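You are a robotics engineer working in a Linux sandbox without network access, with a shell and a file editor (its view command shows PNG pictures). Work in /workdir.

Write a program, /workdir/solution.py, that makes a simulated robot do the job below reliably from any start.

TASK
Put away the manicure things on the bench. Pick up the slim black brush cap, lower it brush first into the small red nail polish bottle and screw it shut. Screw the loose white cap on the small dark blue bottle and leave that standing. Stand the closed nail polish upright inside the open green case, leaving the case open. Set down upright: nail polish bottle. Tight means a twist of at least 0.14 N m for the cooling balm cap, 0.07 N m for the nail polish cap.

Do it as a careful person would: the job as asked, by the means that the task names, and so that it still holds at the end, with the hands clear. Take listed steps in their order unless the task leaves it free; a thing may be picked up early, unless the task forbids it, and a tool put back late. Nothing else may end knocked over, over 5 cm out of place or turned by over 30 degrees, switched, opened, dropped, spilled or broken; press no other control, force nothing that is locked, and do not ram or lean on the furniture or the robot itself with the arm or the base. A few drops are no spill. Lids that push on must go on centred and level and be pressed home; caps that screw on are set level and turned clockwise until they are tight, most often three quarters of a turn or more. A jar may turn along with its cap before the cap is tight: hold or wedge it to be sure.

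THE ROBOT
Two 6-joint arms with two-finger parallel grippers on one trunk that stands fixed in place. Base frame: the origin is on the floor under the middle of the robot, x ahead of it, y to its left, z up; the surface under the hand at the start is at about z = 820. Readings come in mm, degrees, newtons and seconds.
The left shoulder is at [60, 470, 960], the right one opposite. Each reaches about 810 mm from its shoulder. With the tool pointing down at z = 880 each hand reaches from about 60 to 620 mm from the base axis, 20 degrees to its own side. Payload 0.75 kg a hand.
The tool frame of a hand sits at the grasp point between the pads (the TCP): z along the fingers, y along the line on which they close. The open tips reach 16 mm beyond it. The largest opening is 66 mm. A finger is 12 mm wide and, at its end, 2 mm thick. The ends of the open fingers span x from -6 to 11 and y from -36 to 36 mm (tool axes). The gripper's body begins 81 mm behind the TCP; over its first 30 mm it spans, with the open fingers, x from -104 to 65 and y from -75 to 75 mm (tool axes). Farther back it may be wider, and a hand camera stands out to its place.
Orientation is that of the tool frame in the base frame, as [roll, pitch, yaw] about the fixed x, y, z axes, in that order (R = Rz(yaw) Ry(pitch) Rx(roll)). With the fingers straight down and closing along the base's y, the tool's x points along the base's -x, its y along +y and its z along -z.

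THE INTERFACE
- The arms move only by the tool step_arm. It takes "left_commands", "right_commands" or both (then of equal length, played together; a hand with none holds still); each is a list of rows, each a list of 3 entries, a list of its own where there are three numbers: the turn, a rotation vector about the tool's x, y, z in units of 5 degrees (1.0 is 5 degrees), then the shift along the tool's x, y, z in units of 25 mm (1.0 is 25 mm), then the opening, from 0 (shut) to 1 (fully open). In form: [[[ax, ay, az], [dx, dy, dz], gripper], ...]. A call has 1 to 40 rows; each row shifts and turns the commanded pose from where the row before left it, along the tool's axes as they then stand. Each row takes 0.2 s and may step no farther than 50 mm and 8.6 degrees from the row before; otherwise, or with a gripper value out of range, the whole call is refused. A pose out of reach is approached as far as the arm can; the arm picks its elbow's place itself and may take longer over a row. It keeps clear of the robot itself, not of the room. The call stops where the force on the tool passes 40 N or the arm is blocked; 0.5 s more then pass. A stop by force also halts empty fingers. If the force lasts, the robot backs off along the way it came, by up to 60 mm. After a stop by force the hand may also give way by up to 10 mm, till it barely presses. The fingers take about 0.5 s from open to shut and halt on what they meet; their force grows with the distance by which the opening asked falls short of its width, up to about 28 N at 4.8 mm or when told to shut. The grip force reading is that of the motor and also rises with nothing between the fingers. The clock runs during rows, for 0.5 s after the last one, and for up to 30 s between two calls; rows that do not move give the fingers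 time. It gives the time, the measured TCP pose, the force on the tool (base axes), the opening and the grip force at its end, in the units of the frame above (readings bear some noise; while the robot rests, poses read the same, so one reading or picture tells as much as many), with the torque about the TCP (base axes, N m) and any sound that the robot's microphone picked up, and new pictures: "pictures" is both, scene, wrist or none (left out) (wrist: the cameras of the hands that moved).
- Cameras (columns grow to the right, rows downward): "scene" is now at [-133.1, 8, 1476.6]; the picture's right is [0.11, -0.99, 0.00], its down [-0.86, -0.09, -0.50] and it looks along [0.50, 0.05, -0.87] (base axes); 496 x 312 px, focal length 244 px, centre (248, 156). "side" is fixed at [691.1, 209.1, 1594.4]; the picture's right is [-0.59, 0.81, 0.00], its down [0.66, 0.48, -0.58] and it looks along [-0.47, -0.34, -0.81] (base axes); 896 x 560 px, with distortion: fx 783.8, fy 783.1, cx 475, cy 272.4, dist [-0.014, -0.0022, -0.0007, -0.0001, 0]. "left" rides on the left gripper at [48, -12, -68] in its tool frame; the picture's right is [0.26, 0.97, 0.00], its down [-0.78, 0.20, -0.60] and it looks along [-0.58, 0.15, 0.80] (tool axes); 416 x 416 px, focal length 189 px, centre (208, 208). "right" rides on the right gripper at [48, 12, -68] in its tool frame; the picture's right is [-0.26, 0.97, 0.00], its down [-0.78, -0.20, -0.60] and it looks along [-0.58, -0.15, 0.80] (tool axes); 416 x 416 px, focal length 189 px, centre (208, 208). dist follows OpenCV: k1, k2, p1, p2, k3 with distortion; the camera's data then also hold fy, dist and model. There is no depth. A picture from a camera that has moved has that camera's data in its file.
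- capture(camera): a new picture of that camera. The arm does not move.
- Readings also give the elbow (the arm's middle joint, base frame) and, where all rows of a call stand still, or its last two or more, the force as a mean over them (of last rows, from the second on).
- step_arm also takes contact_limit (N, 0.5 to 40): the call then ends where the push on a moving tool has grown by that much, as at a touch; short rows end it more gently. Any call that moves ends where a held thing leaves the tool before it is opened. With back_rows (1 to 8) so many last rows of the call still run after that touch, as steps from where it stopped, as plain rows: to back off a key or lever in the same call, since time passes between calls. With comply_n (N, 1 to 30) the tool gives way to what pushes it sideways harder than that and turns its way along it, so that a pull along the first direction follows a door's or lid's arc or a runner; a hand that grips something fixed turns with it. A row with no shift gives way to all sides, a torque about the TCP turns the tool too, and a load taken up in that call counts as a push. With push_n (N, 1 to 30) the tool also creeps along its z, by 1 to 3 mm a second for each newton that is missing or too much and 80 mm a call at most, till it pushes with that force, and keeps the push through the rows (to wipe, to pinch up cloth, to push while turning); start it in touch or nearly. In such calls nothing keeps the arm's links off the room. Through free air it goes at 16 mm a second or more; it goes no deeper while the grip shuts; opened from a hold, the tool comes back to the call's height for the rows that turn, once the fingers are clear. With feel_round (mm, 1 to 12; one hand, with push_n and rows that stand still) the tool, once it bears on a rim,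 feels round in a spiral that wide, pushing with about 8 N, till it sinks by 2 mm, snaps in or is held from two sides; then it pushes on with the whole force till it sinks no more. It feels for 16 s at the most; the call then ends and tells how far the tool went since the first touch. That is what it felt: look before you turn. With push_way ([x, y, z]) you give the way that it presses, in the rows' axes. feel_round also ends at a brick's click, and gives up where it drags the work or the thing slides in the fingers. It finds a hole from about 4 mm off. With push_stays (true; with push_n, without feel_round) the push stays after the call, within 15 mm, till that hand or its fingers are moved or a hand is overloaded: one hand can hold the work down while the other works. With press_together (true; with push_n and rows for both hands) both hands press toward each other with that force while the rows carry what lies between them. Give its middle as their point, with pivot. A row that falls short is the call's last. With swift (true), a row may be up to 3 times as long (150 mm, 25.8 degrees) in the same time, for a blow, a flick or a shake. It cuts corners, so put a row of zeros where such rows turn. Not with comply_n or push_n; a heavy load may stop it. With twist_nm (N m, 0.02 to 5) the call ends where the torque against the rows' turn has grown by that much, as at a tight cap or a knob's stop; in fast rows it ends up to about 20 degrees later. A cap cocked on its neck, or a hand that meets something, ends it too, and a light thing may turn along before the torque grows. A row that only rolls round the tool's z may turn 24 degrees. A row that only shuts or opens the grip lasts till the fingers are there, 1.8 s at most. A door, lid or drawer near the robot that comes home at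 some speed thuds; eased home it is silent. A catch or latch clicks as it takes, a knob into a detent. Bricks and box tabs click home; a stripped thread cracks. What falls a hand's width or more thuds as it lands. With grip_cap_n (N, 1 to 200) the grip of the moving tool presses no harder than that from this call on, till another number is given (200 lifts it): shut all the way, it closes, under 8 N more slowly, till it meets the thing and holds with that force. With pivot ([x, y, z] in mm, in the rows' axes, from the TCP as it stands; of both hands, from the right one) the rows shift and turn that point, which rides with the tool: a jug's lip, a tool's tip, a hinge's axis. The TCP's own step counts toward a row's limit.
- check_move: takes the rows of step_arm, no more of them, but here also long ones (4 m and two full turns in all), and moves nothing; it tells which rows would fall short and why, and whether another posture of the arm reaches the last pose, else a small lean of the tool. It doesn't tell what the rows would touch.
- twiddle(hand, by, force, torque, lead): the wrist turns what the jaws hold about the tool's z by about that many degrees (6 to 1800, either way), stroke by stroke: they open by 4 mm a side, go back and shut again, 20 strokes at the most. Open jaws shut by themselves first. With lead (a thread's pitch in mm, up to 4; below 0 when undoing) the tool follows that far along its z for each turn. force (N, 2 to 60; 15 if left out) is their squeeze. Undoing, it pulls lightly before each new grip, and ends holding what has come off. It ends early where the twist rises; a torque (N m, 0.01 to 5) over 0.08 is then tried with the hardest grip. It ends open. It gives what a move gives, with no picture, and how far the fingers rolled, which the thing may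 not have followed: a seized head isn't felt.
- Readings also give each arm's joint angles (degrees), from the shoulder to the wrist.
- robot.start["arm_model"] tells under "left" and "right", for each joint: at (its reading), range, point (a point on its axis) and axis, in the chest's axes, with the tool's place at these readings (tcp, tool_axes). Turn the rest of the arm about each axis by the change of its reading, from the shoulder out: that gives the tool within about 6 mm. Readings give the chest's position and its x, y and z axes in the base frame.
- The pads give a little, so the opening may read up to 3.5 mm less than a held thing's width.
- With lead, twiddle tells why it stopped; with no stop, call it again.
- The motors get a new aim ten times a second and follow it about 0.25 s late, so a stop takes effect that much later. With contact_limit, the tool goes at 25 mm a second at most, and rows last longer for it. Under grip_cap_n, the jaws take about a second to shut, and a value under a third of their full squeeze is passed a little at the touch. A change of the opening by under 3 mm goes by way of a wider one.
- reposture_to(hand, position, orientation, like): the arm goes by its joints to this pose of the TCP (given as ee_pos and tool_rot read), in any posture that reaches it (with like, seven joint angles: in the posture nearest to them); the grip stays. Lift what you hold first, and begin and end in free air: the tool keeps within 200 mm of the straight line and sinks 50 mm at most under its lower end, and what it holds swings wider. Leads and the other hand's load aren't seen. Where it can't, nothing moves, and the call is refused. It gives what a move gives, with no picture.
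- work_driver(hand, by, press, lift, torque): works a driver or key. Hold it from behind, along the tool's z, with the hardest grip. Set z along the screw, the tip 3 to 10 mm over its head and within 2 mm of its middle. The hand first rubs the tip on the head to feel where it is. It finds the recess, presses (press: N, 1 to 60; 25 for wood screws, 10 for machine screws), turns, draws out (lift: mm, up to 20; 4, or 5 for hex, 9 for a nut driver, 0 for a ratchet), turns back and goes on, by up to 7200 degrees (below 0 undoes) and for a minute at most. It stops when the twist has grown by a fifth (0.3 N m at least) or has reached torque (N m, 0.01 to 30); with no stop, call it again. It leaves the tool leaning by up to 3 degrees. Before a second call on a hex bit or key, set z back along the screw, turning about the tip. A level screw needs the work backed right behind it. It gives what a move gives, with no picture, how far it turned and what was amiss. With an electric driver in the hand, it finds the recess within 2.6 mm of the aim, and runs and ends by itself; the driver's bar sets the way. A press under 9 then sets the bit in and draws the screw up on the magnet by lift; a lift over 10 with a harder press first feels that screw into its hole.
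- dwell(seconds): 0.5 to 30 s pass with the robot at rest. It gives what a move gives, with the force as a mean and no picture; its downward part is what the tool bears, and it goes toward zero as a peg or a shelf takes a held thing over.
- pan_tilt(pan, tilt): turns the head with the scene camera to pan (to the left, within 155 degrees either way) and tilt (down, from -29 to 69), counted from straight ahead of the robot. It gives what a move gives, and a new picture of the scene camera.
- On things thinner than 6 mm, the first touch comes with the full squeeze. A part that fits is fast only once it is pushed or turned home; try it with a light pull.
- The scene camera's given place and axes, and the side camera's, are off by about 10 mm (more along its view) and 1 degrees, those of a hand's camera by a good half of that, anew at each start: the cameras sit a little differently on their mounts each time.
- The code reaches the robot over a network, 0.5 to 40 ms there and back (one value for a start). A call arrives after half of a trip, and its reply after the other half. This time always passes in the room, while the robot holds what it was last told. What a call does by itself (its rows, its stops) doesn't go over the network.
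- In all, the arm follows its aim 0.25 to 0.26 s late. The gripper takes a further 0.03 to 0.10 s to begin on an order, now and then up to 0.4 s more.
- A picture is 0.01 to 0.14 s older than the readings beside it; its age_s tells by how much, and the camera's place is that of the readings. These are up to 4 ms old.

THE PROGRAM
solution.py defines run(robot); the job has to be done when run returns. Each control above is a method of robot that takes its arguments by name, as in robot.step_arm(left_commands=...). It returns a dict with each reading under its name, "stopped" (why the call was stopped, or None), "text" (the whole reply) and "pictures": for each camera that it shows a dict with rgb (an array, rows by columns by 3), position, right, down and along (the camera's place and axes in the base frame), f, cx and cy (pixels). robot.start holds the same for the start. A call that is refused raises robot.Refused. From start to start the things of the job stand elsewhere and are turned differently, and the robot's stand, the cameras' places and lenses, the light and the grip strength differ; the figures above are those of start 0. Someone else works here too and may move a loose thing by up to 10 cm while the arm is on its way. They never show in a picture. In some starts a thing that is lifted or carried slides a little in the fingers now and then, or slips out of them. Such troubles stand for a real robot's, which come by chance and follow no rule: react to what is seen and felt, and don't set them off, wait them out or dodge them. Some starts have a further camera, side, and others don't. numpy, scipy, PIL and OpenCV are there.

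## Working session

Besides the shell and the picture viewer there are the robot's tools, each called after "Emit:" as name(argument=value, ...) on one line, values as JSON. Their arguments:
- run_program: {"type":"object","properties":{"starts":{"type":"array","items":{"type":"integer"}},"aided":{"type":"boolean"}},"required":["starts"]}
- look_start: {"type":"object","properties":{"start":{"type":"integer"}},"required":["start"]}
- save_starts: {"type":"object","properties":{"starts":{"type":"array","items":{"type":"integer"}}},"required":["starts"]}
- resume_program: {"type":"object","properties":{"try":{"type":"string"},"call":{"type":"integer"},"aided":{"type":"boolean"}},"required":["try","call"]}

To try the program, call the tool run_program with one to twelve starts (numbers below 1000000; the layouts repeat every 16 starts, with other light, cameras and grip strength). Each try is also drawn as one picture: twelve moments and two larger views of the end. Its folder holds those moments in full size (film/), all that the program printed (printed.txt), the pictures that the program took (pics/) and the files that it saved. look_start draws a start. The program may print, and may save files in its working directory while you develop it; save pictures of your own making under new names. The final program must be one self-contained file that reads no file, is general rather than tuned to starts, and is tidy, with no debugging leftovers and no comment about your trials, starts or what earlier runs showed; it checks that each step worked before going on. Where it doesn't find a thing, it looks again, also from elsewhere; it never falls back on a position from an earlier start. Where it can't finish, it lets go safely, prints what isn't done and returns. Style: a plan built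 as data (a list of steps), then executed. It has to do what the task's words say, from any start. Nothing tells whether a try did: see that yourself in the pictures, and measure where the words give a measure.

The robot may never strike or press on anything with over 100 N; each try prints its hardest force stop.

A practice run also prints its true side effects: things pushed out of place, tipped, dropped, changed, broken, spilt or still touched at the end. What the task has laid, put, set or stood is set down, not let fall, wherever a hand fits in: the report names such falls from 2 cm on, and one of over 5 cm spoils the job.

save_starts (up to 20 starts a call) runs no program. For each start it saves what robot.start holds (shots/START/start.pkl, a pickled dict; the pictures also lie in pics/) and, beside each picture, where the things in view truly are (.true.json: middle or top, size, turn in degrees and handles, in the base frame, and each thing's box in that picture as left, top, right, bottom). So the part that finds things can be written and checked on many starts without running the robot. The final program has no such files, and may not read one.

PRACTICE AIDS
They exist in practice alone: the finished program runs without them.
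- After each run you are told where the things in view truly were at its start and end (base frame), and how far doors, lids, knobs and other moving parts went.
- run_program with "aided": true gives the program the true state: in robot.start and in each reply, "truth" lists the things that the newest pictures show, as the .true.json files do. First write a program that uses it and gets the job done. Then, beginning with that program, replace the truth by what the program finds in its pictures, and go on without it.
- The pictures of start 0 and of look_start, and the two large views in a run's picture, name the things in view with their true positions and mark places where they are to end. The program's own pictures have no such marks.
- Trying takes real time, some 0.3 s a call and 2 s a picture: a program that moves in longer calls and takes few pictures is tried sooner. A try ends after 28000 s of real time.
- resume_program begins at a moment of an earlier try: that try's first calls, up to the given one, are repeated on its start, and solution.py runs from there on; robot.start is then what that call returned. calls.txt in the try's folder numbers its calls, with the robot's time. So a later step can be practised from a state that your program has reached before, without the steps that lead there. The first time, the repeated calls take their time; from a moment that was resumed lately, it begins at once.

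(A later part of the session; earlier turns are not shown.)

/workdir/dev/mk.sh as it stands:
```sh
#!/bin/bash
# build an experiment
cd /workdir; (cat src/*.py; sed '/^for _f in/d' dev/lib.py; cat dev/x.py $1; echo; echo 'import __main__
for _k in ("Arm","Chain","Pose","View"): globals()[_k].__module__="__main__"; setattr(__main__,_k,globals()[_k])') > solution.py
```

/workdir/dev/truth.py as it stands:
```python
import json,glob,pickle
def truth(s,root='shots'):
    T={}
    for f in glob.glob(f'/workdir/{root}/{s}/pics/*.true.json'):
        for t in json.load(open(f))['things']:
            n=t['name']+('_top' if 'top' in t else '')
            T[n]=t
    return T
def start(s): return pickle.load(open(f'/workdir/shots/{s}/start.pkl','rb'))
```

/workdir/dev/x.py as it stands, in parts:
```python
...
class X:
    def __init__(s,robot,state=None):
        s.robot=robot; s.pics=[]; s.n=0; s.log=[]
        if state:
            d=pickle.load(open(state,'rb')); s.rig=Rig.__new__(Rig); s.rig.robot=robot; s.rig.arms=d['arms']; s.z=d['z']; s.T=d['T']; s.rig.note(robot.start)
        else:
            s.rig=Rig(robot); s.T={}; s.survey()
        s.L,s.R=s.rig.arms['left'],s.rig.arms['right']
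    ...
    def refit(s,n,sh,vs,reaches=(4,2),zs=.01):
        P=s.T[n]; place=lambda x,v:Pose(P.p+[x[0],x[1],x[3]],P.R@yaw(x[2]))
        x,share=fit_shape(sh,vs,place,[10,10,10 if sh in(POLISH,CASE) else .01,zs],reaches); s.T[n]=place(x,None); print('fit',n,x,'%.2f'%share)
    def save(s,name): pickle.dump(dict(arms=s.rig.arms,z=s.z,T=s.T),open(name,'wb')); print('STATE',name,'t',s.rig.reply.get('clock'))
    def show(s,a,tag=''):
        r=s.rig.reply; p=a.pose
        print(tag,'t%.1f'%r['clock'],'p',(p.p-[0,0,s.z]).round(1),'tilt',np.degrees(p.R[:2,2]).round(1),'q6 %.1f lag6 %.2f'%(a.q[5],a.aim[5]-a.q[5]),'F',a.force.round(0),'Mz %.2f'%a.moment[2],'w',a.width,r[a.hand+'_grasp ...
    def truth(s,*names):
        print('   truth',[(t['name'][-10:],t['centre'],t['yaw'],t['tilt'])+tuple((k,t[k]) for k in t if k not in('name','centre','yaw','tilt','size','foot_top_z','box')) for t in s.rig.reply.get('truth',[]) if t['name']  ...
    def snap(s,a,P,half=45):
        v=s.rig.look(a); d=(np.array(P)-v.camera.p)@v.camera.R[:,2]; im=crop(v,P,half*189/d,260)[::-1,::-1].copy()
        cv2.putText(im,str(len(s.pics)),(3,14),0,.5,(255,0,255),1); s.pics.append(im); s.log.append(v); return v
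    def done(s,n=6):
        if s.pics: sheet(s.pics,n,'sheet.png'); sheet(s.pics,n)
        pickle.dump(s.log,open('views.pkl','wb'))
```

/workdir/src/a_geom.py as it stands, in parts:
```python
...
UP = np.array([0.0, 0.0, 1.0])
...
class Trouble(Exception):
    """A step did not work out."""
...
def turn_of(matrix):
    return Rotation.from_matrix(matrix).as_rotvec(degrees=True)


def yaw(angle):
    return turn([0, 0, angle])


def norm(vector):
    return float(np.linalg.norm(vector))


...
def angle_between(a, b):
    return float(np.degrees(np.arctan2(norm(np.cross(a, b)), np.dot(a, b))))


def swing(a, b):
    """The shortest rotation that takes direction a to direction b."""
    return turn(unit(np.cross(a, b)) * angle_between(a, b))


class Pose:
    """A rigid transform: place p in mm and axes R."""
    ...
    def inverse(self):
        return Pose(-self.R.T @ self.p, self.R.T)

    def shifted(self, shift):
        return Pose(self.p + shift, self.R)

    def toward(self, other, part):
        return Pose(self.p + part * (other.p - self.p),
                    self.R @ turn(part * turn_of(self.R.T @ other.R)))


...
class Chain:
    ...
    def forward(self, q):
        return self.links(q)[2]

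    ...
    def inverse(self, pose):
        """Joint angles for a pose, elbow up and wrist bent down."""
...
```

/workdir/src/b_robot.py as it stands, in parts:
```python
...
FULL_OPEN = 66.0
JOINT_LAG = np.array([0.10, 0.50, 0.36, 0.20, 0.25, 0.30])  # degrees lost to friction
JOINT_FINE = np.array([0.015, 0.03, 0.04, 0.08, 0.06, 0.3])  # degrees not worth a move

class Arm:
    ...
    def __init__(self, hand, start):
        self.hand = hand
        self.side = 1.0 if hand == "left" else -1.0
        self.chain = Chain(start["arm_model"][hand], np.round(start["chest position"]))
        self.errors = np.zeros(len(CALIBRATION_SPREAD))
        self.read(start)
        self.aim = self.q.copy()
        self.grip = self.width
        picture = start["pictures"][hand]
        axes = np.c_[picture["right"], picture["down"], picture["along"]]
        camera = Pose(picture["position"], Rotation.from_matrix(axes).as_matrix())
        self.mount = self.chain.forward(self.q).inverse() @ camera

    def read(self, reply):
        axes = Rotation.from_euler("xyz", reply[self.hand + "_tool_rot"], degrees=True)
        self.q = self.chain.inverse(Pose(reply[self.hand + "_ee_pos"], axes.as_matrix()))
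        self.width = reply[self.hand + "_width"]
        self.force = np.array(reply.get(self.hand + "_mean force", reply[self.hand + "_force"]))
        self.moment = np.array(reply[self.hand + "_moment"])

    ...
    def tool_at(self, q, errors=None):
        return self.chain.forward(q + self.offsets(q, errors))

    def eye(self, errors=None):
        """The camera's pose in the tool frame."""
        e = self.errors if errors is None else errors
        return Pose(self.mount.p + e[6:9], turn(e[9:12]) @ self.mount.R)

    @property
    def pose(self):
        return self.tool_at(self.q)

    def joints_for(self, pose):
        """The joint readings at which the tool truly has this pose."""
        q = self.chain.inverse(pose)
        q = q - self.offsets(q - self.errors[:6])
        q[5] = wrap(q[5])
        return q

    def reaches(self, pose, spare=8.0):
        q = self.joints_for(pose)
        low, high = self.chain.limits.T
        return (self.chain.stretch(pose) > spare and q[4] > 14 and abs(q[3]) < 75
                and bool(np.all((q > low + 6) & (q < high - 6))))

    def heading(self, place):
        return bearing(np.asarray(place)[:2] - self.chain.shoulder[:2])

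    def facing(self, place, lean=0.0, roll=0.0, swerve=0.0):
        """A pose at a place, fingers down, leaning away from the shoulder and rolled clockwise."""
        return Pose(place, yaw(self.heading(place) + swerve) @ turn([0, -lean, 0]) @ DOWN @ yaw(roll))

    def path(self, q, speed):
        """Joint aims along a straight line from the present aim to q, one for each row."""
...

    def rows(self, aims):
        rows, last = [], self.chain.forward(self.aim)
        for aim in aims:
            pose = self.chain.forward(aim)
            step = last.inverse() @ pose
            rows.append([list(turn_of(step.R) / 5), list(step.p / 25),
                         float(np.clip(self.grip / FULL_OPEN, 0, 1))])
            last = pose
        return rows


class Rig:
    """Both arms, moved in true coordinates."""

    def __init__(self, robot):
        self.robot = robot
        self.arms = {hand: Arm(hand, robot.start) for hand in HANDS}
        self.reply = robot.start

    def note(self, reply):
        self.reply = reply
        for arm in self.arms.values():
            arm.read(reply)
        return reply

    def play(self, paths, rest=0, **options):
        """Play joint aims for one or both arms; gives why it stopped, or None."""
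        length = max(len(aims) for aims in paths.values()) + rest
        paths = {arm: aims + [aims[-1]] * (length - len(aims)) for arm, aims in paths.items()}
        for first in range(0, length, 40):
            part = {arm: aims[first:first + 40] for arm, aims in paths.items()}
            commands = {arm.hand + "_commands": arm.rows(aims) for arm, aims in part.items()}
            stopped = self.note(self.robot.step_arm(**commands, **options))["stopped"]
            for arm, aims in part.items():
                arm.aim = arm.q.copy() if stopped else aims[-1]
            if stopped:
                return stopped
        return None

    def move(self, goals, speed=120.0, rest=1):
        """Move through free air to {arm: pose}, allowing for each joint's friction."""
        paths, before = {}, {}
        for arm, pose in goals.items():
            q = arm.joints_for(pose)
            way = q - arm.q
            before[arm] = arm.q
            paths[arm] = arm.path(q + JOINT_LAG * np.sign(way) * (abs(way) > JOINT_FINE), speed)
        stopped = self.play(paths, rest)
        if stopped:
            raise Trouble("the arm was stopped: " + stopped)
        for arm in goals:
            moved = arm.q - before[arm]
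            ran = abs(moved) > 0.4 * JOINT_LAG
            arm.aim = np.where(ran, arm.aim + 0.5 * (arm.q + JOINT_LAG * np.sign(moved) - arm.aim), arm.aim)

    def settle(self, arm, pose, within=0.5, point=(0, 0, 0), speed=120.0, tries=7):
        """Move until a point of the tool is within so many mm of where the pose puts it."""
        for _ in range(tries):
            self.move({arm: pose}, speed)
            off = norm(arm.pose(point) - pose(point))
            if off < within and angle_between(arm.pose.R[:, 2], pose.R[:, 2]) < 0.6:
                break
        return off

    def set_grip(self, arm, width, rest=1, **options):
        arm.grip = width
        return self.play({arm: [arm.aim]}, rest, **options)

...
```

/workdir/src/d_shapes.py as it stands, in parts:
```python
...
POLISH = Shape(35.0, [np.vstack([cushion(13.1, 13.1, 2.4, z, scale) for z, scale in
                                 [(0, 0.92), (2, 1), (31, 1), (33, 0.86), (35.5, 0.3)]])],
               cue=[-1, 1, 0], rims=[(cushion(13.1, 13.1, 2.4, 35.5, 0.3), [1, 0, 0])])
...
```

View /workdir/v/a.png

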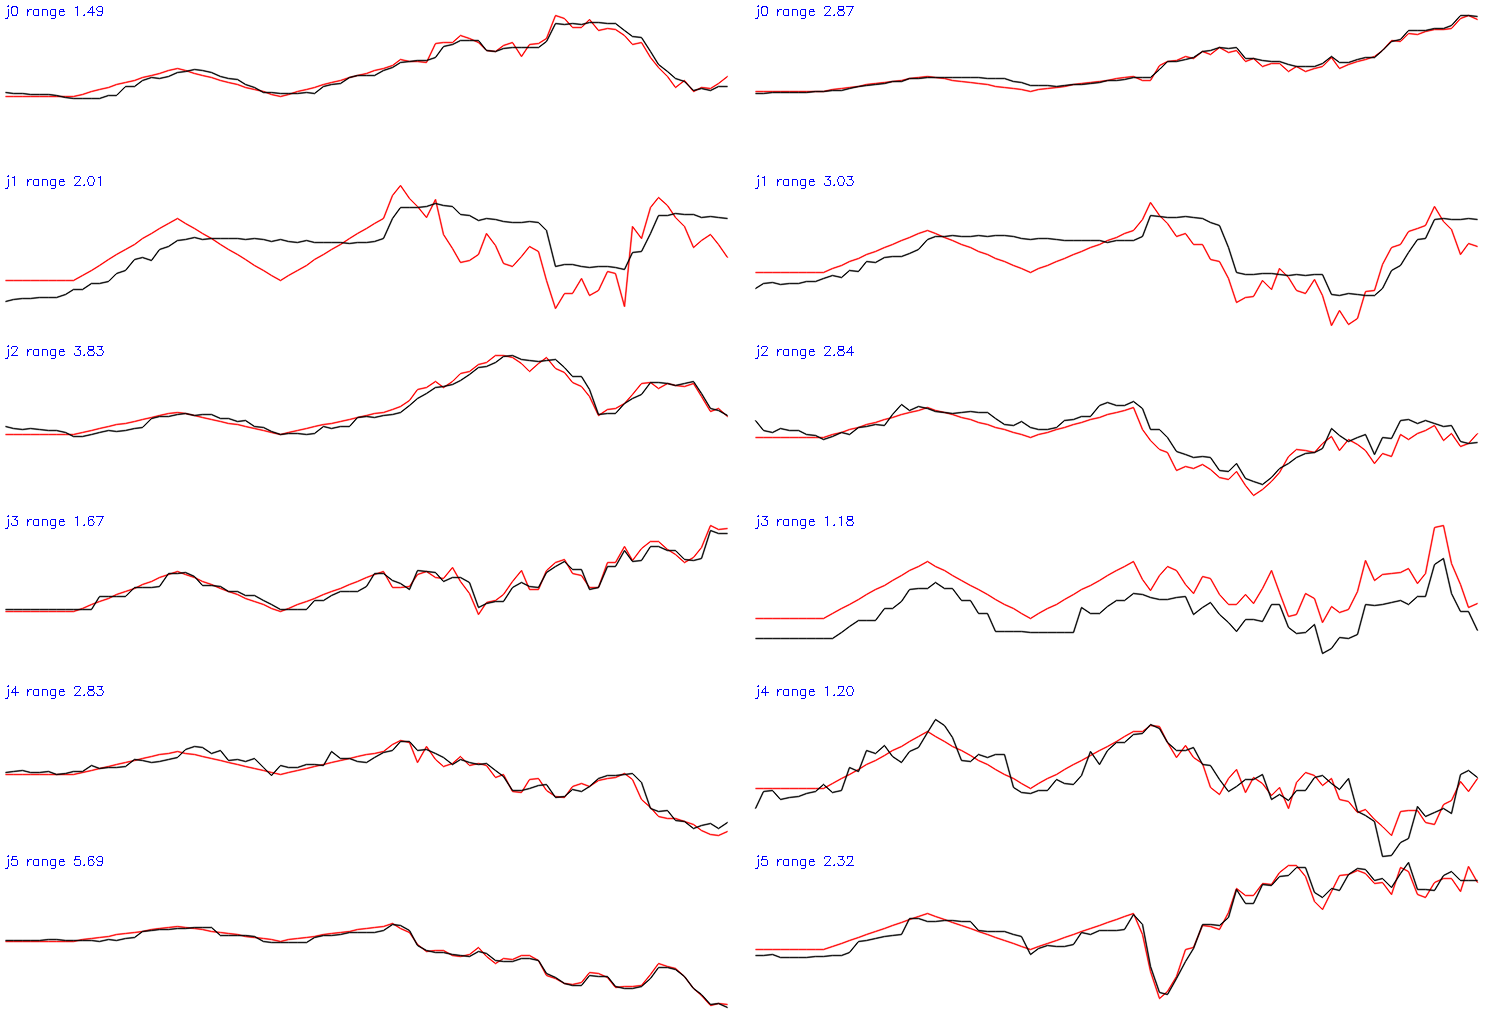

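```bash
cd /workdir; cat > dev/a11.py <<'EOF'
exec(open('/workdir/dev/lib.py').read())
log=pickle.load(open('/workdir/dev/id0.pkl','rb')); arms=pickle.load(open('/workdir/dev/s0_cal.pkl','rb'))['arms']
def jac(ch,q):
    P=ch.forward(q); J=np.zeros((6,6))
    for j in range(6):
        Q=ch.forward(q+np.eye(6)[j]*.01); J[:3,j]=(Q.p-P.p)/1000/np.radians(.01); J[3:,j]=turn_of(Q.R@P.R.T)/.01
    return J
h='right'; ch=arms[h].chain
for i in range(8,34):
    e=log[i][h]; tau=jac(ch,e['q']).T@np.r_[e['F'],e['M']]; A=ch.forward(e['aim']); P=ch.forward(e['q']); P0=ch.forward(log[i-1][h]['q'])
    print(i,'dq',e['q']-log[8][h]['q'],'tau',tau,'dp',(P.p-P0.p).round(1))
EOF
python dev/a11.py
```

```text
8 dq [0. 0. 0. 0. 0. 0.] tau [ 0.1  -0.04  1.58  0.1   1.25  0.04] dp [ 0.7  0.2 -0.1]
9 dq [ 0.01  0.01 -0.02 -0.    0.01  0.01] tau [ 0.37 -0.65  1.03  0.09  0.99  0.03] dp [0.  0.1 0. ]
10 dq [0.01 0.16 0.1  0.   0.24 0.01] tau [-0.39 -0.22  1.95 -0.25  1.52 -0.06] dp [-1.1 -0.8 -1.8]
11 dq [-0.    0.17  0.19  0.31  0.13 -0.07] tau [ 0.39 -0.85  0.33  0.05  0.4  -0.03] dp [-0.6  0.7 -0.6]
12 dq [0.06 0.23 0.3  0.31 0.17 0.09] tau [-0.5  -1.6  -0.41 -0.25  0.19 -0.03] dp [-0.8 -0.  -1. ]
13 dq [ 0.06  0.45  0.25  0.31  0.2  -0.01] tau [-0.25 -2.18 -1.15 -0.08  0.02  0.04] dp [ 0.1  0.1 -1.5]
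14 dq [0.25 0.55 0.32 0.31 0.23 0.18] tau [-0.48 -2.28 -1.65 -0.23 -0.28 -0.05] dp [-1.3  0.9 -1.1]
15 dq [0.27 0.86 0.44 0.52 0.49 0.25] tau [-0.28 -0.88  0.42 -0.24  0.48 -0.05] dp [-1.7 -0.3 -3.1]
16 dq [0.4  0.92 0.5  0.52 0.47 0.78] tau [-0.53 -2.16 -1.69 -0.25 -0.44 -0.01] dp [-0.8  0.7 -0.8]
17 dq [0.46 0.84 0.97 0.53 0.39 0.83] tau [-0.44 -2.01 -1.3  -0.24 -0.06 -0.04] dp [-1.8 -0.8 -1.7]
18 dq [0.44 1.16 1.1  0.54 0.43 0.91] tau [-0.74 -1.14  0.43 -0.37  0.59 -0.04] dp [-0.6 -0.6 -3.2]
19 dq [0.47 1.24 1.06 0.85 0.49 0.87] tau [ 0.19 -1.45 -0.47 -0.08  0.19 -0.04] dp [-0.8  1.  -0.4]
20 dq [0.56 1.41 1.19 0.86 0.58 0.97] tau [-0.82 -1.69 -1.08 -0.38 -0.21 -0.  ] dp [-1.3  0.  -2. ]
21 dq [0.58 1.43 1.23 0.87 0.93 0.99] tau [-0.31  0.5   3.1  -0.18  1.79 -0.  ] dp [-1.2 -0.7 -0.3]
22 dq [0.63 1.51 1.14 0.77 1.05 1.05] tau [-0.01  0.35  2.35  0.06  1.66  0.02] dp [ 0.  -0.  -0.1]
23 dq [0.6  1.43 1.18 0.56 0.99 1.07] tau [ 0.14  1.12  2.5   0.14  1.52 -0.  ] dp [ 0.6 -0.7  0.4]
24 dq [0.56 1.45 1.19 0.56 0.75 1.03] tau [0.56 0.54 1.01 0.2  0.77 0.03] dp [ 0.8  0.2 -0.3]
25 dq [0.47 1.46 0.96 0.54 0.87 0.45] tau [0.12 1.94 3.78 0.02 1.83 0.  ] dp [ 1.  -0.2  1.1]
26 dq [0.43 1.45 0.97 0.43 0.48 0.43] tau [0.08 0.66 0.68 0.16 0.47 0.02] dp [ 1.5  0.3 -0. ]
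27 dq [0.42 1.47 0.84 0.43 0.49 0.42] tau [0.35 1.73 3.29 0.29 1.39 0.04] dp [0.5 0.3 0.5]
28 dq [0.31 1.44 0.85 0.32 0.41 0.44] tau [0.48 1.47 1.77 0.36 0.77 0.06] dp [ 0.9 -0.8  0.2]
29 dq [0.24 1.46 0.51 0.32 0.52 0.37] tau [0.47 2.04 1.58 0.33 0.16 0.04] dp [1.3 0.3 1.5]
30 dq [ 0.14  1.44  0.48  0.21  0.17 -0.11] tau [-0.29  2.42  2.3  -0.05  0.38 -0.02] dp [ 1.8 -0.1  0.3]
31 dq [ 0.13  1.39  0.25  0.11 -0.14 -0.19] tau [ 0.48  0.99 -1.05  0.31 -1.46  0.04] dp [2.  1.  1.6]
32 dq [ 0.12  1.43  0.11  0.    0.26 -0.18] tau [0.31 2.52 2.52 0.25 0.4  0.04] dp [-0.3 -0.8  0.4]
33 dq [ 0.12  1.38  0.15  0.    0.17 -0.18] tau [-0.09  1.31 -0.94  0.02 -1.37 -0.03] dp [0.1 0.1 0.2]
```

```bash
cd /workdir; python - <<'EOF'
s=open('src/b_robot.py').read()
s=s.replace("JOINT_LAG = np.array([0.10, 0.50, 0.36, 0.20, 0.25, 0.30])","JOINT_LAG = np.array([0.06, 0.60, 0.20, 0.07, 0.12, 0.15])")
s=s.replace("JOINT_FINE = np.array([0.015, 0.03, 0.04, 0.08, 0.06, 0.3])","JOINT_FINE = np.array([0.06, 0.06, 0.1, 0.04, 0.04, 0.4])")
a=s.index("    def play(self"); b=s.index("    def set_grip")
s=s[:a]+'''    def play(self, paths, rest=0, **options):
        """Play joint aims for one or both arms; gives why it stopped, or None."""
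        length = max(len(aims) for aims in paths.values()) + rest
        paths = {arm: arm.rows(aims + [aims[-1]] * (length - len(aims))) for arm, aims in paths.items()}
        for first in range(0, length, 40):
            commands = {arm.hand + "_commands": rows[first:first + 40] for arm, (rows, _) in paths.items()}
            stopped = self.note(self.robot.step_arm(**commands, **options))["stopped"]
            if stopped:
                break
        for arm, (_, slack) in paths.items():
            arm.slack = slack * (not stopped)
        return stopped

    def drive(self, goals, speed=120.0, rest=0, **options):
        """Move to {arm: joint readings}, allowing for each joint's friction."""
        paths = {}
        for arm, q in goals.items():
            way = q - arm.q
            aim = np.where(abs(way) > JOINT_FINE, q + JOINT_LAG * np.sign(way), arm.aim)
            paths[arm] = arm.path(aim, speed)
        return self.play(paths, rest, **options)

    def move(self, goals, speed=120.0, rest=1):
        """Move through free air to {arm: pose}."""
        stopped = self.drive({arm: arm.joints_for(pose) for arm, pose in goals.items()}, speed, rest)
        if stopped:
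            raise Trouble("the arm was stopped: " + stopped)

    def settle(self, arm, pose, within=0.5, point=(0, 0, 0), speed=120.0, height=1.0, tries=12):
        """Move until a point of the tool lies so near to its place; the wrist alone does the last bit."""
        goal, wrist = pose(point), (0, 0, -arm.chain.hand)
        for n in range(tries):
            off, wrist_off = arm.pose(point) - goal, arm.pose(wrist) - pose(wrist)
            if norm(wrist_off[:2]) > 2.0 or abs(off[2]) > height or norm(turn_of(arm.pose.R.T @ pose.R)) > 2:
                self.move({arm: pose}, speed, rest=int(n == 0))
            elif norm(off[:2]) > within:
                R = swing(goal - pose(wrist), goal - arm.pose(wrist)) @ pose.R
                q = arm.joints_for(Pose(arm.pose(wrist) - R @ wrist, R))
                self.drive({arm: np.r_[arm.q[:3], q[3:]]})
            else:
                break
        self.tries = n
        return norm((arm.pose(point) - goal)[:2])

'''+s[b:]
s=s.replace("        self.aim = self.q.copy()\n","        self.slack = np.zeros(6)\n")
s=s.replace('''    def joints_for(self''','''    @property
    def aim(self):
        """The joint angles that the motors are pulling toward."""
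        return self.q + self.slack

    def joints_for(self''')
a=s.index("    def rows(self"); b=s.index("class Rig")
s=s[:a]+'''    def rows(self, aims):
        """Rows for step_arm that pass through these aims, and the slack that they leave in the joints."""
        rows, last, q = [], self.chain.forward(self.aim), self.q
        for aim in aims:
            pose = self.chain.forward(aim)
            step = last.inverse() @ pose
            rows.append([list(turn_of(step.R) / 5), list(step.p / 25),
                         float(np.clip(self.grip / FULL_OPEN, 0, 1))])
            last, q = pose, np.clip(q, aim - JOINT_LAG, aim + JOINT_LAG)
        return rows, aims[-1] - q


'''+s[b:]
open('src/b_robot.py','w').write(s)
s=open('dev/x.py').read()
s=s.replace("s.rig.note(robot.start)\n","s.rig.note(robot.start)\n            for a in s.rig.arms.values(): a.__dict__.setdefault('slack',np.zeros(6)); a.__dict__.pop('aim',0)\n")
open('dev/x.py','w').write(s)
EOF
cat > dev/e5.py <<'EOF'
def run(robot):
    x=X(robot,'/workdir/dev/s0_cal.pkl'); rig,L,R=x.rig,x.L,x.R; rng=np.random.default_rng(1)
    rig.move({L:L.facing([300,330,1020])})
    for k in range(8):
        p=np.array([rng.uniform(300,440),rng.uniform(-250,-30),990]); roll=rng.uniform(-120,120); out=[]
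        for d in([0,0,0],[0,0,-15],[1.5,-1,-15],[1.5,-1,-20],[0,0,-25],[0,0,-28],[0,0,-10]):
            g=R.facing(p+d,0,roll)
            if not R.reaches(g): break
            e=rig.settle(R,g,.4,(0,0,50)); out.append('%d:%.1f/%.1f/%.1f'%(rig.tries,e,R.pose.p[2]-g.p[2],angle_between(R.pose.R[:,2],-UP)))
        print(' '.join(out))
EOF
dev/mk.sh dev/e5.py
```

```text
(no output)
```

Emit:
resume_program(try="004_start0", call=24)

```text
start 0: the program ran to its end; ended at 331 s after 384 calls; force stops 0; side effects: none; picture: runs/006_start0/film.png
truly, at the start (base frame, mm): nail polish bottle middle [462.0, -185.0, 837.0], turned -163.0 degrees; cooling balm bottle middle [430.0, -12.0, 854.0], turned -52.0 degrees; travel soap case top [339.0, 160.0, 823.0], turned 179.0 degrees; travel soap case lid middle [338.0, 108.0, 887.0], turned to 120.0 degrees (shut 0.0, open 140.0); travel soap case middle [339.0, 160.0, 838.0], turned 179.0 degrees; cooling balm cap middle [340.0, 0.0, 829.0], turned -90.0 degrees; hand soap pump middle [554.0, 250.0, 975.0], slid to -0.0 (shut 0.0, open 12.0); nail polish cap middle [400.0, -200.0, 850.0], turned -90.0 degrees; hand soap bottle middle [565.0, 250.0, 886.0], turned -90.0 degrees; mouthwash cap middle [555.0, 370.0, 982.0], turned -90.0 degrees; mouthwash bottle middle [555.0, 370.0, 904.0], turned -90.0 degrees; lipstick cap middle [540.0, -270.0, 871.0], turned -90.0 degrees; wax pot middle [590.0, -72.0, 864.0], turned -110.0 degrees; nail tip stand middle [640.0, 155.0, 833.0], turned -90.0 degrees; makeup sponge middle [555.0, -200.0, 834.0]; lipstick middle [540.0, -270.0, 853.0], turned -90.0 degrees
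truly, at the end (base frame, mm): nail polish bottle middle [462.0, -185.0, 837.0], turned -163.0 degrees; cooling balm bottle middle [430.0, -12.0, 854.0], turned -52.0 degrees; travel soap case top [339.0, 160.0, 823.0], turned 179.0 degrees; nail polish cap middle [400.0, -200.0, 850.0], turned -90.0 degrees; cooling balm cap middle [340.0, 0.0, 829.0], turned -90.0 degrees; lipstick cap middle [540.0, -270.0, 871.0], turned -90.0 degrees; travel soap case middle [339.0, 160.0, 838.0], turned 179.0 degrees; travel soap case lid middle [338.0, 108.0, 887.0], turned to 120.0 degrees (shut 0.0, open 140.0); makeup sponge middle [555.0, -200.0, 834.0]; mouthwash cap middle [555.0, 370.0, 982.0], turned -90.0 degrees; lipstick middle [540.0, -270.0, 853.0], turned -90.0 degrees; hand soap pump middle [554.0, 250.0, 975.0], slid to -0.0 (shut 0.0, open 12.0); mouthwash bottle middle [555.0, 370.0, 904.0], turned -90.0 degrees; wax pot middle [590.0, -72.0, 864.0], turned -110.0 degrees; hand soap bottle middle [565.0, 250.0, 886.0], turned -90.0 degrees; toothbrush middle [525.0, 534.0, 827.0], turned -86.0 degrees
truly, parts that move: travel soap case lid turns from 0 (shut) to 140 (open) degrees: 120 at the start, 120 to 120 on the way, 120 at the end; hand soap pump slides from 0 (shut) to 12 (open) mm: -0 at the start, -0 to -0 on the way, -0 at the end; wax warmer dial turns from 0 (shut) to 180 (open) degrees: 0 at the start, 0 to 0 on the way, 0 at the end; middle bench drawer slides from 0 (shut) to 400 (open) mm: 0 at the start, 0 to 0 on the way, 0 at the end
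8:0.3/-0.8/0.1 8:0.2/-0.4/0.1 11:1.1/-1.8/0.2 4:0.3/-0.4/0.2 6:0.4/-0.9/0.1 11:1.1/1.4/0.3 6:0.3/-0.2/0.1
4:0.1/-0.4/0.3 11:1.2/0.3/0.4 11:1.0/-0.9/0.2 11:2.1/-0.9/0.5 11:0.4/-0.9/0.1 9:0.3/0.4/0.1 2:0.2/0.4/0.2
11:1.4/-0.3/0.3 11:1.4/-0.3/0.4 3:0.2/0.4/0.3 11:0.8/0.7/0.2 7:0.3/-0.3/0.2 7:0.0/-0.3/0.1 7:0.3/0.3/0.2
3:0.2/0.7/0.3 11:1.2/-1.5/0.2 4:0.2/-0.1/0.4 1:0.2/-0.2/0.3 2:0.1/-0.9/0.4 2:0.2/0.8/0.1 6:0.4/-0.0/0.1
9:0.0/0.6/0.0 11:0.7/-0.4/0.3 6:0.2/-0.9/0.2 3:0.4/0.9/0.1 6:0.3/0.0/0.1 5:0.3/0.1/0.0 11:0.2/-0.1/0.3
2:0.3/0.6/0.4 2:0.3/-0.2/0.1 5:0.1/-0.5/0.1 3:0.3/0.7/0.1 11:0.8/0.5/0.1 11:0.4/-0.7/0.1 11:0.7/0.4/0.4
11:0.6/0.8/0.2 9:0.2/0.7/0.1 7:0.3/-0.9/0.1 3:0.3/0.1/0.1 2:0.2/0.4/0.1 1:0.3/0.3/0.3 3:0.3/0.8/0.1
11:0.8/1.1/0.6 2:0.3/0.5/0.3 9:0.3/0.2/0.2 7:0.1/-0.7/0.1 2:0.4/0.5/0.2 3:0.1/0.4/0.1 2:0.0/-0.7/0.2
```

```bash
cd /workdir; cat > dev/e6.py <<'EOF'
def run(robot):
    x=X(robot,'/workdir/dev/s0_cal.pkl'); rig,L,R=x.rig,x.L,x.R; log=[]
    rig.move({L:L.facing([300,330,1020])}); rig.move({R:R.facing([400,-200,1000])}); rig.move({R:R.facing([400,-200,970])})
    def step(tag,rot,sh,n=1):
        r=robot.step_arm(right_commands=[[list(np.array(rot)/5),list(np.array(sh)/25),1.]]+[[[0,0,0],[0,0,0],1.]]*(n-1)); rig.note(r)
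        log.append((tag,R.q.copy(),R.chain.forward(R.q).p,R.force.copy(),R.moment.copy()))
    for i in range(10): step('0',[0,0,0],[0,0,0])
    for i in range(40): step('y',[0,0,0],[0,.15,0])
    for i in range(40): step('x',[0,0,0],[.15,0,0])
    for i in range(40): step('wy',[0,.04,0],[200*np.radians(.04),0,0])
    for i in range(40): step('wx',[.04,0,0],[0,-200*np.radians(.04),0])
    for i in range(40): step('rz',[0,0,.05],[0,0,0])
    pickle.dump(log,open('/workdir/dev/id1.pkl','wb'))
EOF
dev/mk.sh dev/e6.py; cat > dev/a12.py <<'EOF'
exec(open('/workdir/dev/lib.py').read())
log=pickle.load(open('/workdir/dev/id1.pkl','rb'))
D=np.array([np.r_[l[1],l[2],l[3]] for l in log]); H=80; im=np.full((H*12,1300,3),255,np.uint8)
for j in range(12):
    a=D[:,j]; m=(a.max()+a.min())/2; sc=36/(np.ptp(a)/2)
    cv2.polylines(im,[np.c_[np.arange(len(a))*6+5,H*j+40-(a-m)*sc].astype(np.int32)],False,(0,0,0),1,cv2.LINE_AA); cv2.putText(im,'%s ptp %.2f'%('q0 q1 q2 q3 q4 q5 x y z Fx Fy Fz'.split()[j],np.ptp(a)),(1150,H*j+12),0,.45,(255,0,0),1)
for i in(10,50,90,130,170): cv2.line(im,(i*6+2,0),(i*6+2,H*12),(0,160,0))
cv2.imwrite('/workdir/v/a.png',im)
EOF
```

```text
(no output)
```

Emit:
resume_program(try="004_start0", call=24)

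```text
start 0: the program ran to its end; ended at 182 s after 213 calls; force stops 0; side effects: none; picture: runs/007_start0/film.png
truly, at the start (base frame, mm): nail polish bottle middle [462.0, -185.0, 837.0], turned -163.0 degrees; cooling balm bottle middle [430.0, -12.0, 854.0], turned -52.0 degrees; travel soap case top [339.0, 160.0, 823.0], turned 179.0 degrees; travel soap case lid middle [338.0, 108.0, 887.0], turned to 120.0 degrees (shut 0.0, open 140.0); travel soap case middle [339.0, 160.0, 838.0], turned 179.0 degrees; cooling balm cap middle [340.0, 0.0, 829.0], turned -90.0 degrees; hand soap pump middle [554.0, 250.0, 975.0], slid to -0.0 (shut 0.0, open 12.0); nail polish cap middle [400.0, -200.0, 850.0], turned -90.0 degrees; hand soap bottle middle [565.0, 250.0, 886.0], turned -90.0 degrees; mouthwash cap middle [555.0, 370.0, 982.0], turned -90.0 degrees; mouthwash bottle middle [555.0, 370.0, 904.0], turned -90.0 degrees; lipstick cap middle [540.0, -270.0, 871.0], turned -90.0 degrees; wax pot middle [590.0, -72.0, 864.0], turned -110.0 degrees; nail tip stand middle [640.0, 155.0, 833.0], turned -90.0 degrees; makeup sponge middle [555.0, -200.0, 834.0]; lipstick middle [540.0, -270.0, 853.0], turned -90.0 degrees
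truly, at the end (base frame, mm): nail polish bottle middle [462.0, -185.0, 837.0], turned -163.0 degrees; cooling balm bottle middle [430.0, -12.0, 854.0], turned -52.0 degrees; travel soap case top [339.0, 160.0, 823.0], turned 179.0 degrees; nail polish cap middle [400.0, -200.0, 850.0], turned -90.0 degrees; lipstick cap middle [540.0, -270.0, 871.0], turned -90.0 degrees; lipstick middle [540.0, -270.0, 853.0], turned -90.0 degrees; makeup sponge middle [555.0, -200.0, 834.0]; cooling balm cap middle [340.0, 0.0, 829.0], turned -90.0 degrees; travel soap case middle [339.0, 160.0, 838.0], turned 179.0 degrees; mouthwash cap middle [555.0, 370.0, 982.0], turned -90.0 degrees; travel soap case lid middle [338.0, 108.0, 887.0], turned to 120.0 degrees (shut 0.0, open 140.0); hand soap pump middle [554.0, 250.0, 975.0], slid to -0.0 (shut 0.0, open 12.0); wax pot middle [590.0, -72.0, 864.0], turned -110.0 degrees; mouthwash bottle middle [555.0, 370.0, 904.0], turned -90.0 degrees; face cream lid middle [680.0, -220.0, 866.0], turned -90.0 degrees; towel tongs middle [522.0, -455.0, 828.0], turned -90.0 degrees
truly, parts that move: travel soap case lid turns from 0 (shut) to 140 (open) degrees: 120 at the start, 120 to 120 on the way, 120 at the end; hand soap pump slides from 0 (shut) to 12 (open) mm: -0 at the start, -0 to -0 on the way, -0 at the end
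```

```bash
cd /workdir; python dev/a12.py
```

```text
(no output)
```

View /workdir/v/a.png

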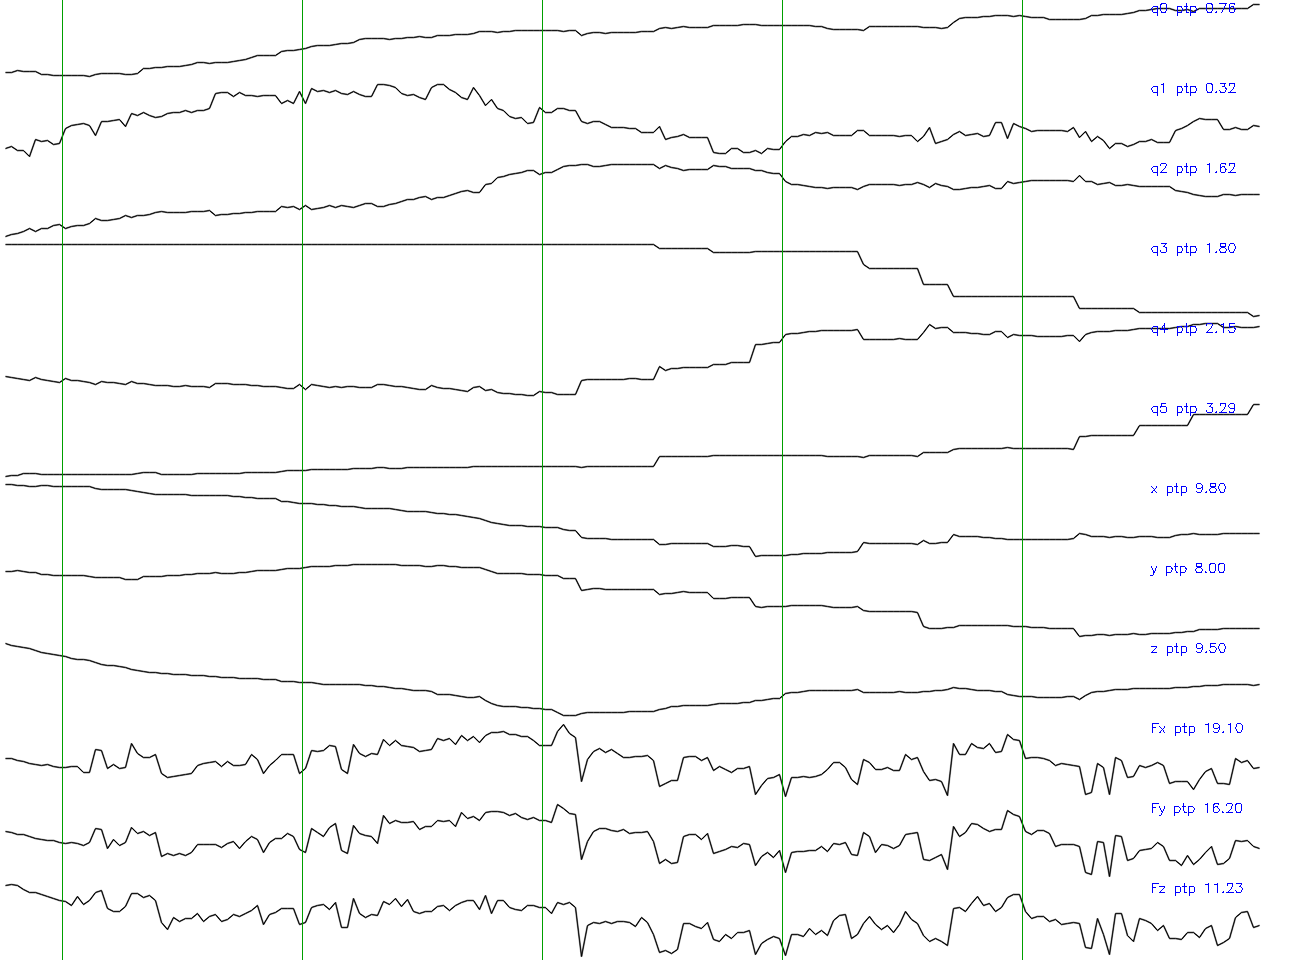

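```bash
cd /workdir; python - <<'EOF'
s=open('src/b_robot.py').read()
a=s.index("    def settle(self"); b=s.index("    def set_grip")
s=s[:a]+'''    def shift(self, arm, shift, point=(0, 0, 0), level=False, speed=40.0, **options):
        """Shift a point of the tool without turning the aim; if level, the height is left to itself."""
        aim, goal, step = arm.chain.forward(arm.aim), arm.pose(point) + shift, np.zeros(3)
        for _ in range(25):
            q = arm.chain.inverse(aim.shifted(step))
            reached = arm.tool_at(np.clip(arm.q, q - JOINT_LAG, q + JOINT_LAG))
            step += 0.7 * (goal - reached(point)) * [1, 1, not level]
        return self.play({arm: arm.path(arm.chain.inverse(aim.shifted(step)), speed)}, **options)

    def settle(self, arm, pose, within=0.5, point=(0, 0, 0), speed=120.0, height=1.0, tries=12):
        """Move until a point of the tool lies so near to where the pose puts it."""
        self.log = []
        for n in range(tries):
            off, askew = pose(point) - arm.pose(point), norm(turn_of(arm.pose.R.T @ pose.R))
            self.log.append(np.r_[yaw(-arm.heading(pose.p)) @ off, askew])
            if norm(off) > 40 or askew > (1.0 if n < 2 else 2.5):
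                self.move({arm: pose}, speed)
            elif norm(off[:2]) > within or abs(off[2]) > height:
                self.shift(arm, off, point, level=abs(off[2]) < height, speed=speed)
            else:
                break
        self.tries = n
        return norm((arm.pose(point) - pose(point))[:2])

'''+s[b:]
open('src/b_robot.py','w').write(s)
s=open('dev/e5.py').read()
s=s.replace("out.append(","LOG.append(rig.log); out.append(").replace("def run(robot):","LOG=[]\ndef run(robot):")+"    pickle.dump(LOG,open('/workdir/dev/id2.pkl','wb'))\n"
open('dev/e5.py','w').write(s)
EOF
dev/mk.sh dev/e5.py
```

```text
(no output)
```

Emit:
resume_program(try="004_start0", call=24)

```text
start 0: the program ran to its end; ended at 287 s after 334 calls; force stops 0; side effects: none; picture: runs/008_start0/film.png
truly, at the start (base frame, mm): nail polish bottle middle [462.0, -185.0, 837.0], turned -163.0 degrees; cooling balm bottle middle [430.0, -12.0, 854.0], turned -52.0 degrees; travel soap case top [339.0, 160.0, 823.0], turned 179.0 degrees; travel soap case lid middle [338.0, 108.0, 887.0], turned to 120.0 degrees (shut 0.0, open 140.0); travel soap case middle [339.0, 160.0, 838.0], turned 179.0 degrees; cooling balm cap middle [340.0, 0.0, 829.0], turned -90.0 degrees; hand soap pump middle [554.0, 250.0, 975.0], slid to -0.0 (shut 0.0, open 12.0); nail polish cap middle [400.0, -200.0, 850.0], turned -90.0 degrees; hand soap bottle middle [565.0, 250.0, 886.0], turned -90.0 degrees; mouthwash cap middle [555.0, 370.0, 982.0], turned -90.0 degrees; mouthwash bottle middle [555.0, 370.0, 904.0], turned -90.0 degrees; lipstick cap middle [540.0, -270.0, 871.0], turned -90.0 degrees; wax pot middle [590.0, -72.0, 864.0], turned -110.0 degrees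; nail tip stand middle [640.0, 155.0, 833.0], turned -90.0 degrees; makeup sponge middle [555.0, -200.0, 834.0]; lipstick middle [540.0, -270.0, 853.0], turned -90.0 degrees
truly, at the end (base frame, mm): nail polish bottle middle [462.0, -185.0, 837.0], turned -163.0 degrees; cooling balm bottle middle [430.0, -12.0, 854.0], turned -52.0 degrees; travel soap case top [339.0, 160.0, 823.0], turned 179.0 degrees; nail polish cap middle [400.0, -200.0, 850.0], turned -90.0 degrees; cooling balm cap middle [340.0, 0.0, 829.0], turned -90.0 degrees; lipstick cap middle [540.0, -270.0, 871.0], turned -90.0 degrees; travel soap case middle [339.0, 160.0, 838.0], turned 179.0 degrees; travel soap case lid middle [338.0, 108.0, 887.0], turned to 120.0 degrees (shut 0.0, open 140.0); makeup sponge middle [555.0, -200.0, 834.0]; mouthwash cap middle [555.0, 370.0, 982.0], turned -90.0 degrees; lipstick middle [540.0, -270.0, 853.0], turned -90.0 degrees; hand soap pump middle [554.0, 250.0, 975.0], slid to -0.0 (shut 0.0, open 12.0); mouthwash bottle middle [555.0, 370.0, 904.0], turned -90.0 degrees; wax pot middle [590.0, -72.0, 864.0], turned -110.0 degrees; hand soap bottle middle [565.0, 250.0, 886.0], turned -90.0 degrees; toothbrush middle [525.0, 534.0, 827.0], turned -86.0 degrees
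truly, parts that move: travel soap case lid turns from 0 (shut) to 140 (open) degrees: 120 at the start, 120 to 120 on the way, 120 at the end; hand soap pump slides from 0 (shut) to 12 (open) mm: -0 at the start, -0 to -0 on the way, -0 at the end; wax warmer dial turns from 0 (shut) to 180 (open) degrees: 0 at the start, 0 to 0 on the way, 0 at the end; middle bench drawer slides from 0 (shut) to 400 (open) mm: 0 at the start, 0 to 0 on the way, 0 at the end
5:0.0/0.1/0.7 4:0.1/0.8/0.6 8:0.3/0.3/0.4 3:0.4/-0.3/0.4 8:0.2/0.2/0.4 6:0.3/-0.6/0.3 3:0.2/0.7/0.1
11:0.3/0.1/0.7 6:0.3/-0.0/1.0 11:0.4/-0.4/0.4 3:0.3/-0.5/0.4 3:0.2/-0.2/0.5 2:0.4/-0.2/0.5 1:0.3/-0.6/0.1
10:0.1/0.9/0.2 8:0.2/-0.2/0.4 5:0.3/0.0/0.4 10:0.4/-0.6/0.5 4:0.3/-0.8/0.6 7:0.1/0.5/0.6 8:0.3/-0.6/0.3
10:0.2/-0.1/0.4 2:0.2/-0.9/0.6 9:0.3/-0.2/0.7 8:0.3/-0.3/0.9 5:0.2/-0.2/0.2 2:0.2/-0.0/0.2 10:0.3/0.5/0.1
2:0.4/0.9/0.3 10:0.3/0.5/0.2 8:0.4/-0.4/0.2 6:0.2/-0.3/0.3 11:0.6/-1.0/0.2 11:0.5/-1.1/0.3 1:0.4/0.3/0.4
6:0.2/0.2/0.2 4:0.3/-0.1/0.8 5:0.1/0.7/0.2 9:0.3/0.3/0.2 8:0.3/-0.3/0.2 1:0.2/0.9/0.2 4:0.3/0.6/0.5
7:0.4/1.0/0.2 4:0.2/0.7/0.4 2:0.3/0.6/0.4 2:0.3/-0.7/0.6 10:0.2/-0.2/0.1 6:0.3/-0.3/0.2 4:0.2/-1.0/0.8
6:0.3/-0.4/0.4 11:0.3/0.2/0.2 5:0.1/0.6/0.2 7:0.1/0.1/0.2 5:0.2/-0.1/0.1 2:0.2/0.0/0.2 2:0.1/0.7/0.8
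```

```bash
cd /workdir; python - <<'EOF'
import pickle,numpy as np
L=pickle.load(open('dev/id2.pkl','rb'))
for i in (2,7,8,9,14,15,17,23,27,29,32,50):
    print(i,' | '.join('%.1f %.1f %.1f'%tuple(e[:3]) for e in L[i][(1 if i%7==0 else 0):]))
EOF
```

```text
2 -0.0 -1.7 -0.8 | -0.1 -0.6 -1.3 | -0.1 -0.1 -1.4 | -0.3 0.3 -0.8 | -0.3 0.4 -0.8 | 0.2 0.6 0.2 | 0.3 0.5 0.1 | 0.2 0.4 -0.0 | 0.1 0.3 -0.3
7 0.4 2.2 1.6 | 0.3 1.4 0.5 | -0.5 -0.3 -1.3 | -0.7 -0.4 -1.5 | -0.8 -0.4 -1.1 | 0.6 -0.6 2.1 | 0.7 -0.3 1.4 | 0.6 -0.2 1.0 | -0.9 0.4 -1.5 | -0.9 0.4 -1.7 | 0.2 0.3 -0.1
8 0.2 0.3 -15.1 | 1.0 0.2 0.7 | 1.0 0.3 1.2 | 0.6 0.2 0.8 | -0.5 -0.2 -0.4 | -0.9 -0.2 -0.9 | -0.2 -0.2 0.0
9 0.4 -1.9 0.0 | -0.1 -0.1 -4.9 | -1.0 0.5 -2.2 | -0.7 -0.3 -1.4 | 1.1 -0.4 0.3 | 1.0 -0.5 2.0 | -0.4 -0.2 0.3 | -0.6 -0.2 -0.0 | -0.6 -0.2 -0.0 | -0.5 -0.2 0.2 | -0.5 -0.1 0.3 | -0.4 -0.1 0.4
14 0.7 0.6 3.1 | -0.5 0.5 -1.5 | -0.5 0.2 -1.2 | 0.5 -0.3 1.9 | 0.7 -0.6 1.5 | -0.2 -0.4 -0.6 | -0.3 -0.5 -0.9 | -0.4 0.2 -1.0 | -0.3 0.1 -1.1 | -0.1 0.1 -0.9
15 -0.1 0.1 -15.9 | -0.6 -0.1 -1.6 | 0.2 0.0 1.1 | 0.3 0.0 1.2 | 0.8 -0.1 0.4 | -0.1 0.0 -1.1 | -0.4 0.1 -1.3 | -0.9 -0.0 -1.2 | -0.2 0.2 0.2
17 0.2 0.3 -5.0 | -1.0 -0.6 -1.5 | -0.1 -0.4 0.3 | 0.8 -0.6 1.8 | 0.7 -0.4 1.2 | 0.5 -0.4 0.8 | 0.0 0.6 0.0 | -1.0 0.7 -1.9 | -1.1 0.7 -1.9 | 0.3 0.6 0.5 | 0.3 0.1 0.6
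23 0.1 -1.9 0.9 | 0.0 -0.9 1.0 | -0.0 -0.8 1.0 | 0.5 0.2 2.1 | 0.9 0.5 2.1 | -0.2 0.4 0.3 | -0.2 0.4 0.2 | -0.2 0.4 0.2 | -0.2 0.4 0.2 | -0.1 0.3 0.2
27 0.1 0.1 18.0 | 2.8 -0.0 4.7 | -1.6 -0.6 2.7 | 0.7 0.0 1.0 | 0.9 0.1 0.9 | 0.8 0.1 0.6 | -0.7 -0.1 -1.9 | -0.7 -0.0 -2.0 | 0.1 0.1 1.2 | 0.2 0.1 1.1 | 0.1 0.3 -0.5
29 -0.4 -0.1 -15.9 | 0.8 0.6 -0.1 | 0.8 0.6 0.4 | 0.7 0.7 0.4 | -0.7 0.5 0.5 | -0.9 -0.6 0.5 | -0.4 -0.6 1.0 | -0.1 -0.8 1.3 | 0.5 0.0 1.4 | 0.5 0.0 1.3 | 0.2 0.1 -0.5
32 -0.2 1.9 -4.7 | -1.1 0.7 -2.0 | -0.4 -0.7 0.5 | 0.2 -0.7 1.4 | 1.1 -0.8 1.5 | 1.1 -0.4 1.4 | -0.7 0.3 -1.5 | -0.8 0.3 -1.5 | -0.6 0.2 -1.2 | 0.6 0.3 0.9 | 0.8 -0.2 1.1 | 0.7 -0.2 1.1
50 0.2 0.2 -14.6 | -1.3 -0.1 -4.4 | -0.6 0.0 -0.0 | -0.4 -0.0 0.3 | 0.4 -0.0 1.0 | 0.4 0.2 1.8 | 0.6 0.2 2.0 | -0.6 0.3 -0.5 | -0.6 0.2 -0.6 | -0.5 0.2 -0.5 | -0.4 0.1 -0.4 | -0.3 -0.0 -0.2
```

```bash
cd /workdir
cat > dev/e7.py <<'EOF'
def run(robot):
    x=X(robot,'/workdir/dev/s0_over.pkl'); rig,L,R=x.rig,x.L,x.R; B='nail polish cap'; P='nail polish bottle'
    try:
        R.grip=0
        rig.move({R:R.pose.shifted([0,0,30])}); rig.move({L:L.facing([330,70,990],40)}); rig.move({L:L.facing([385,10,925],40,swerve=0)})
        x.T[P]=Pose([463,-89.5,x.z],yaw(-163)); r=x.T[P].p; vs=[]
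        for roll in(-20,-130):
            rig.settle(R,R.facing(r+[0,0,112],0,roll),2,height=4); vs.append(x.snap(R,r+[0,0,30]))
        x.truth(B,P)
        t=[t for t in rig.reply['truth'] if t['name']==P][0] if 'truth' in rig.reply else None
        if t: x.T[P].R=yaw(t['yaw'])
        x.refit(P,POLISH,vs,(8,4,2),zs=2); r=x.T[P].p
        for dz in(41,33,24,16,10):
            e=rig.settle(R,R.facing([r[0],r[1],x.z+52+dz],0,-130),.5,(0,0,52),60,1.5); x.show(R,'%d %.1f'%(rig.tries,e)); x.snap(R,r+[0,0,35],30); x.snap(L,r+[0,0,45]); x.truth(B,P)
        x.save('/workdir/dev/s0_in.pkl')
        for i in range(5):
            rig.play({R:R.path(R.chain.inverse(R.chain.forward(R.aim).shifted([0,0,-2.5])),20)},2); x.show(R,'down'); x.truth(B,P)
        x.snap(R,r+[0,0,35],30); x.snap(L,r+[0,0,45])
        print(rig.reply['text'])
    finally: x.done()
EOF
dev/mk.sh dev/e7.py
```

```text
(no output)
```

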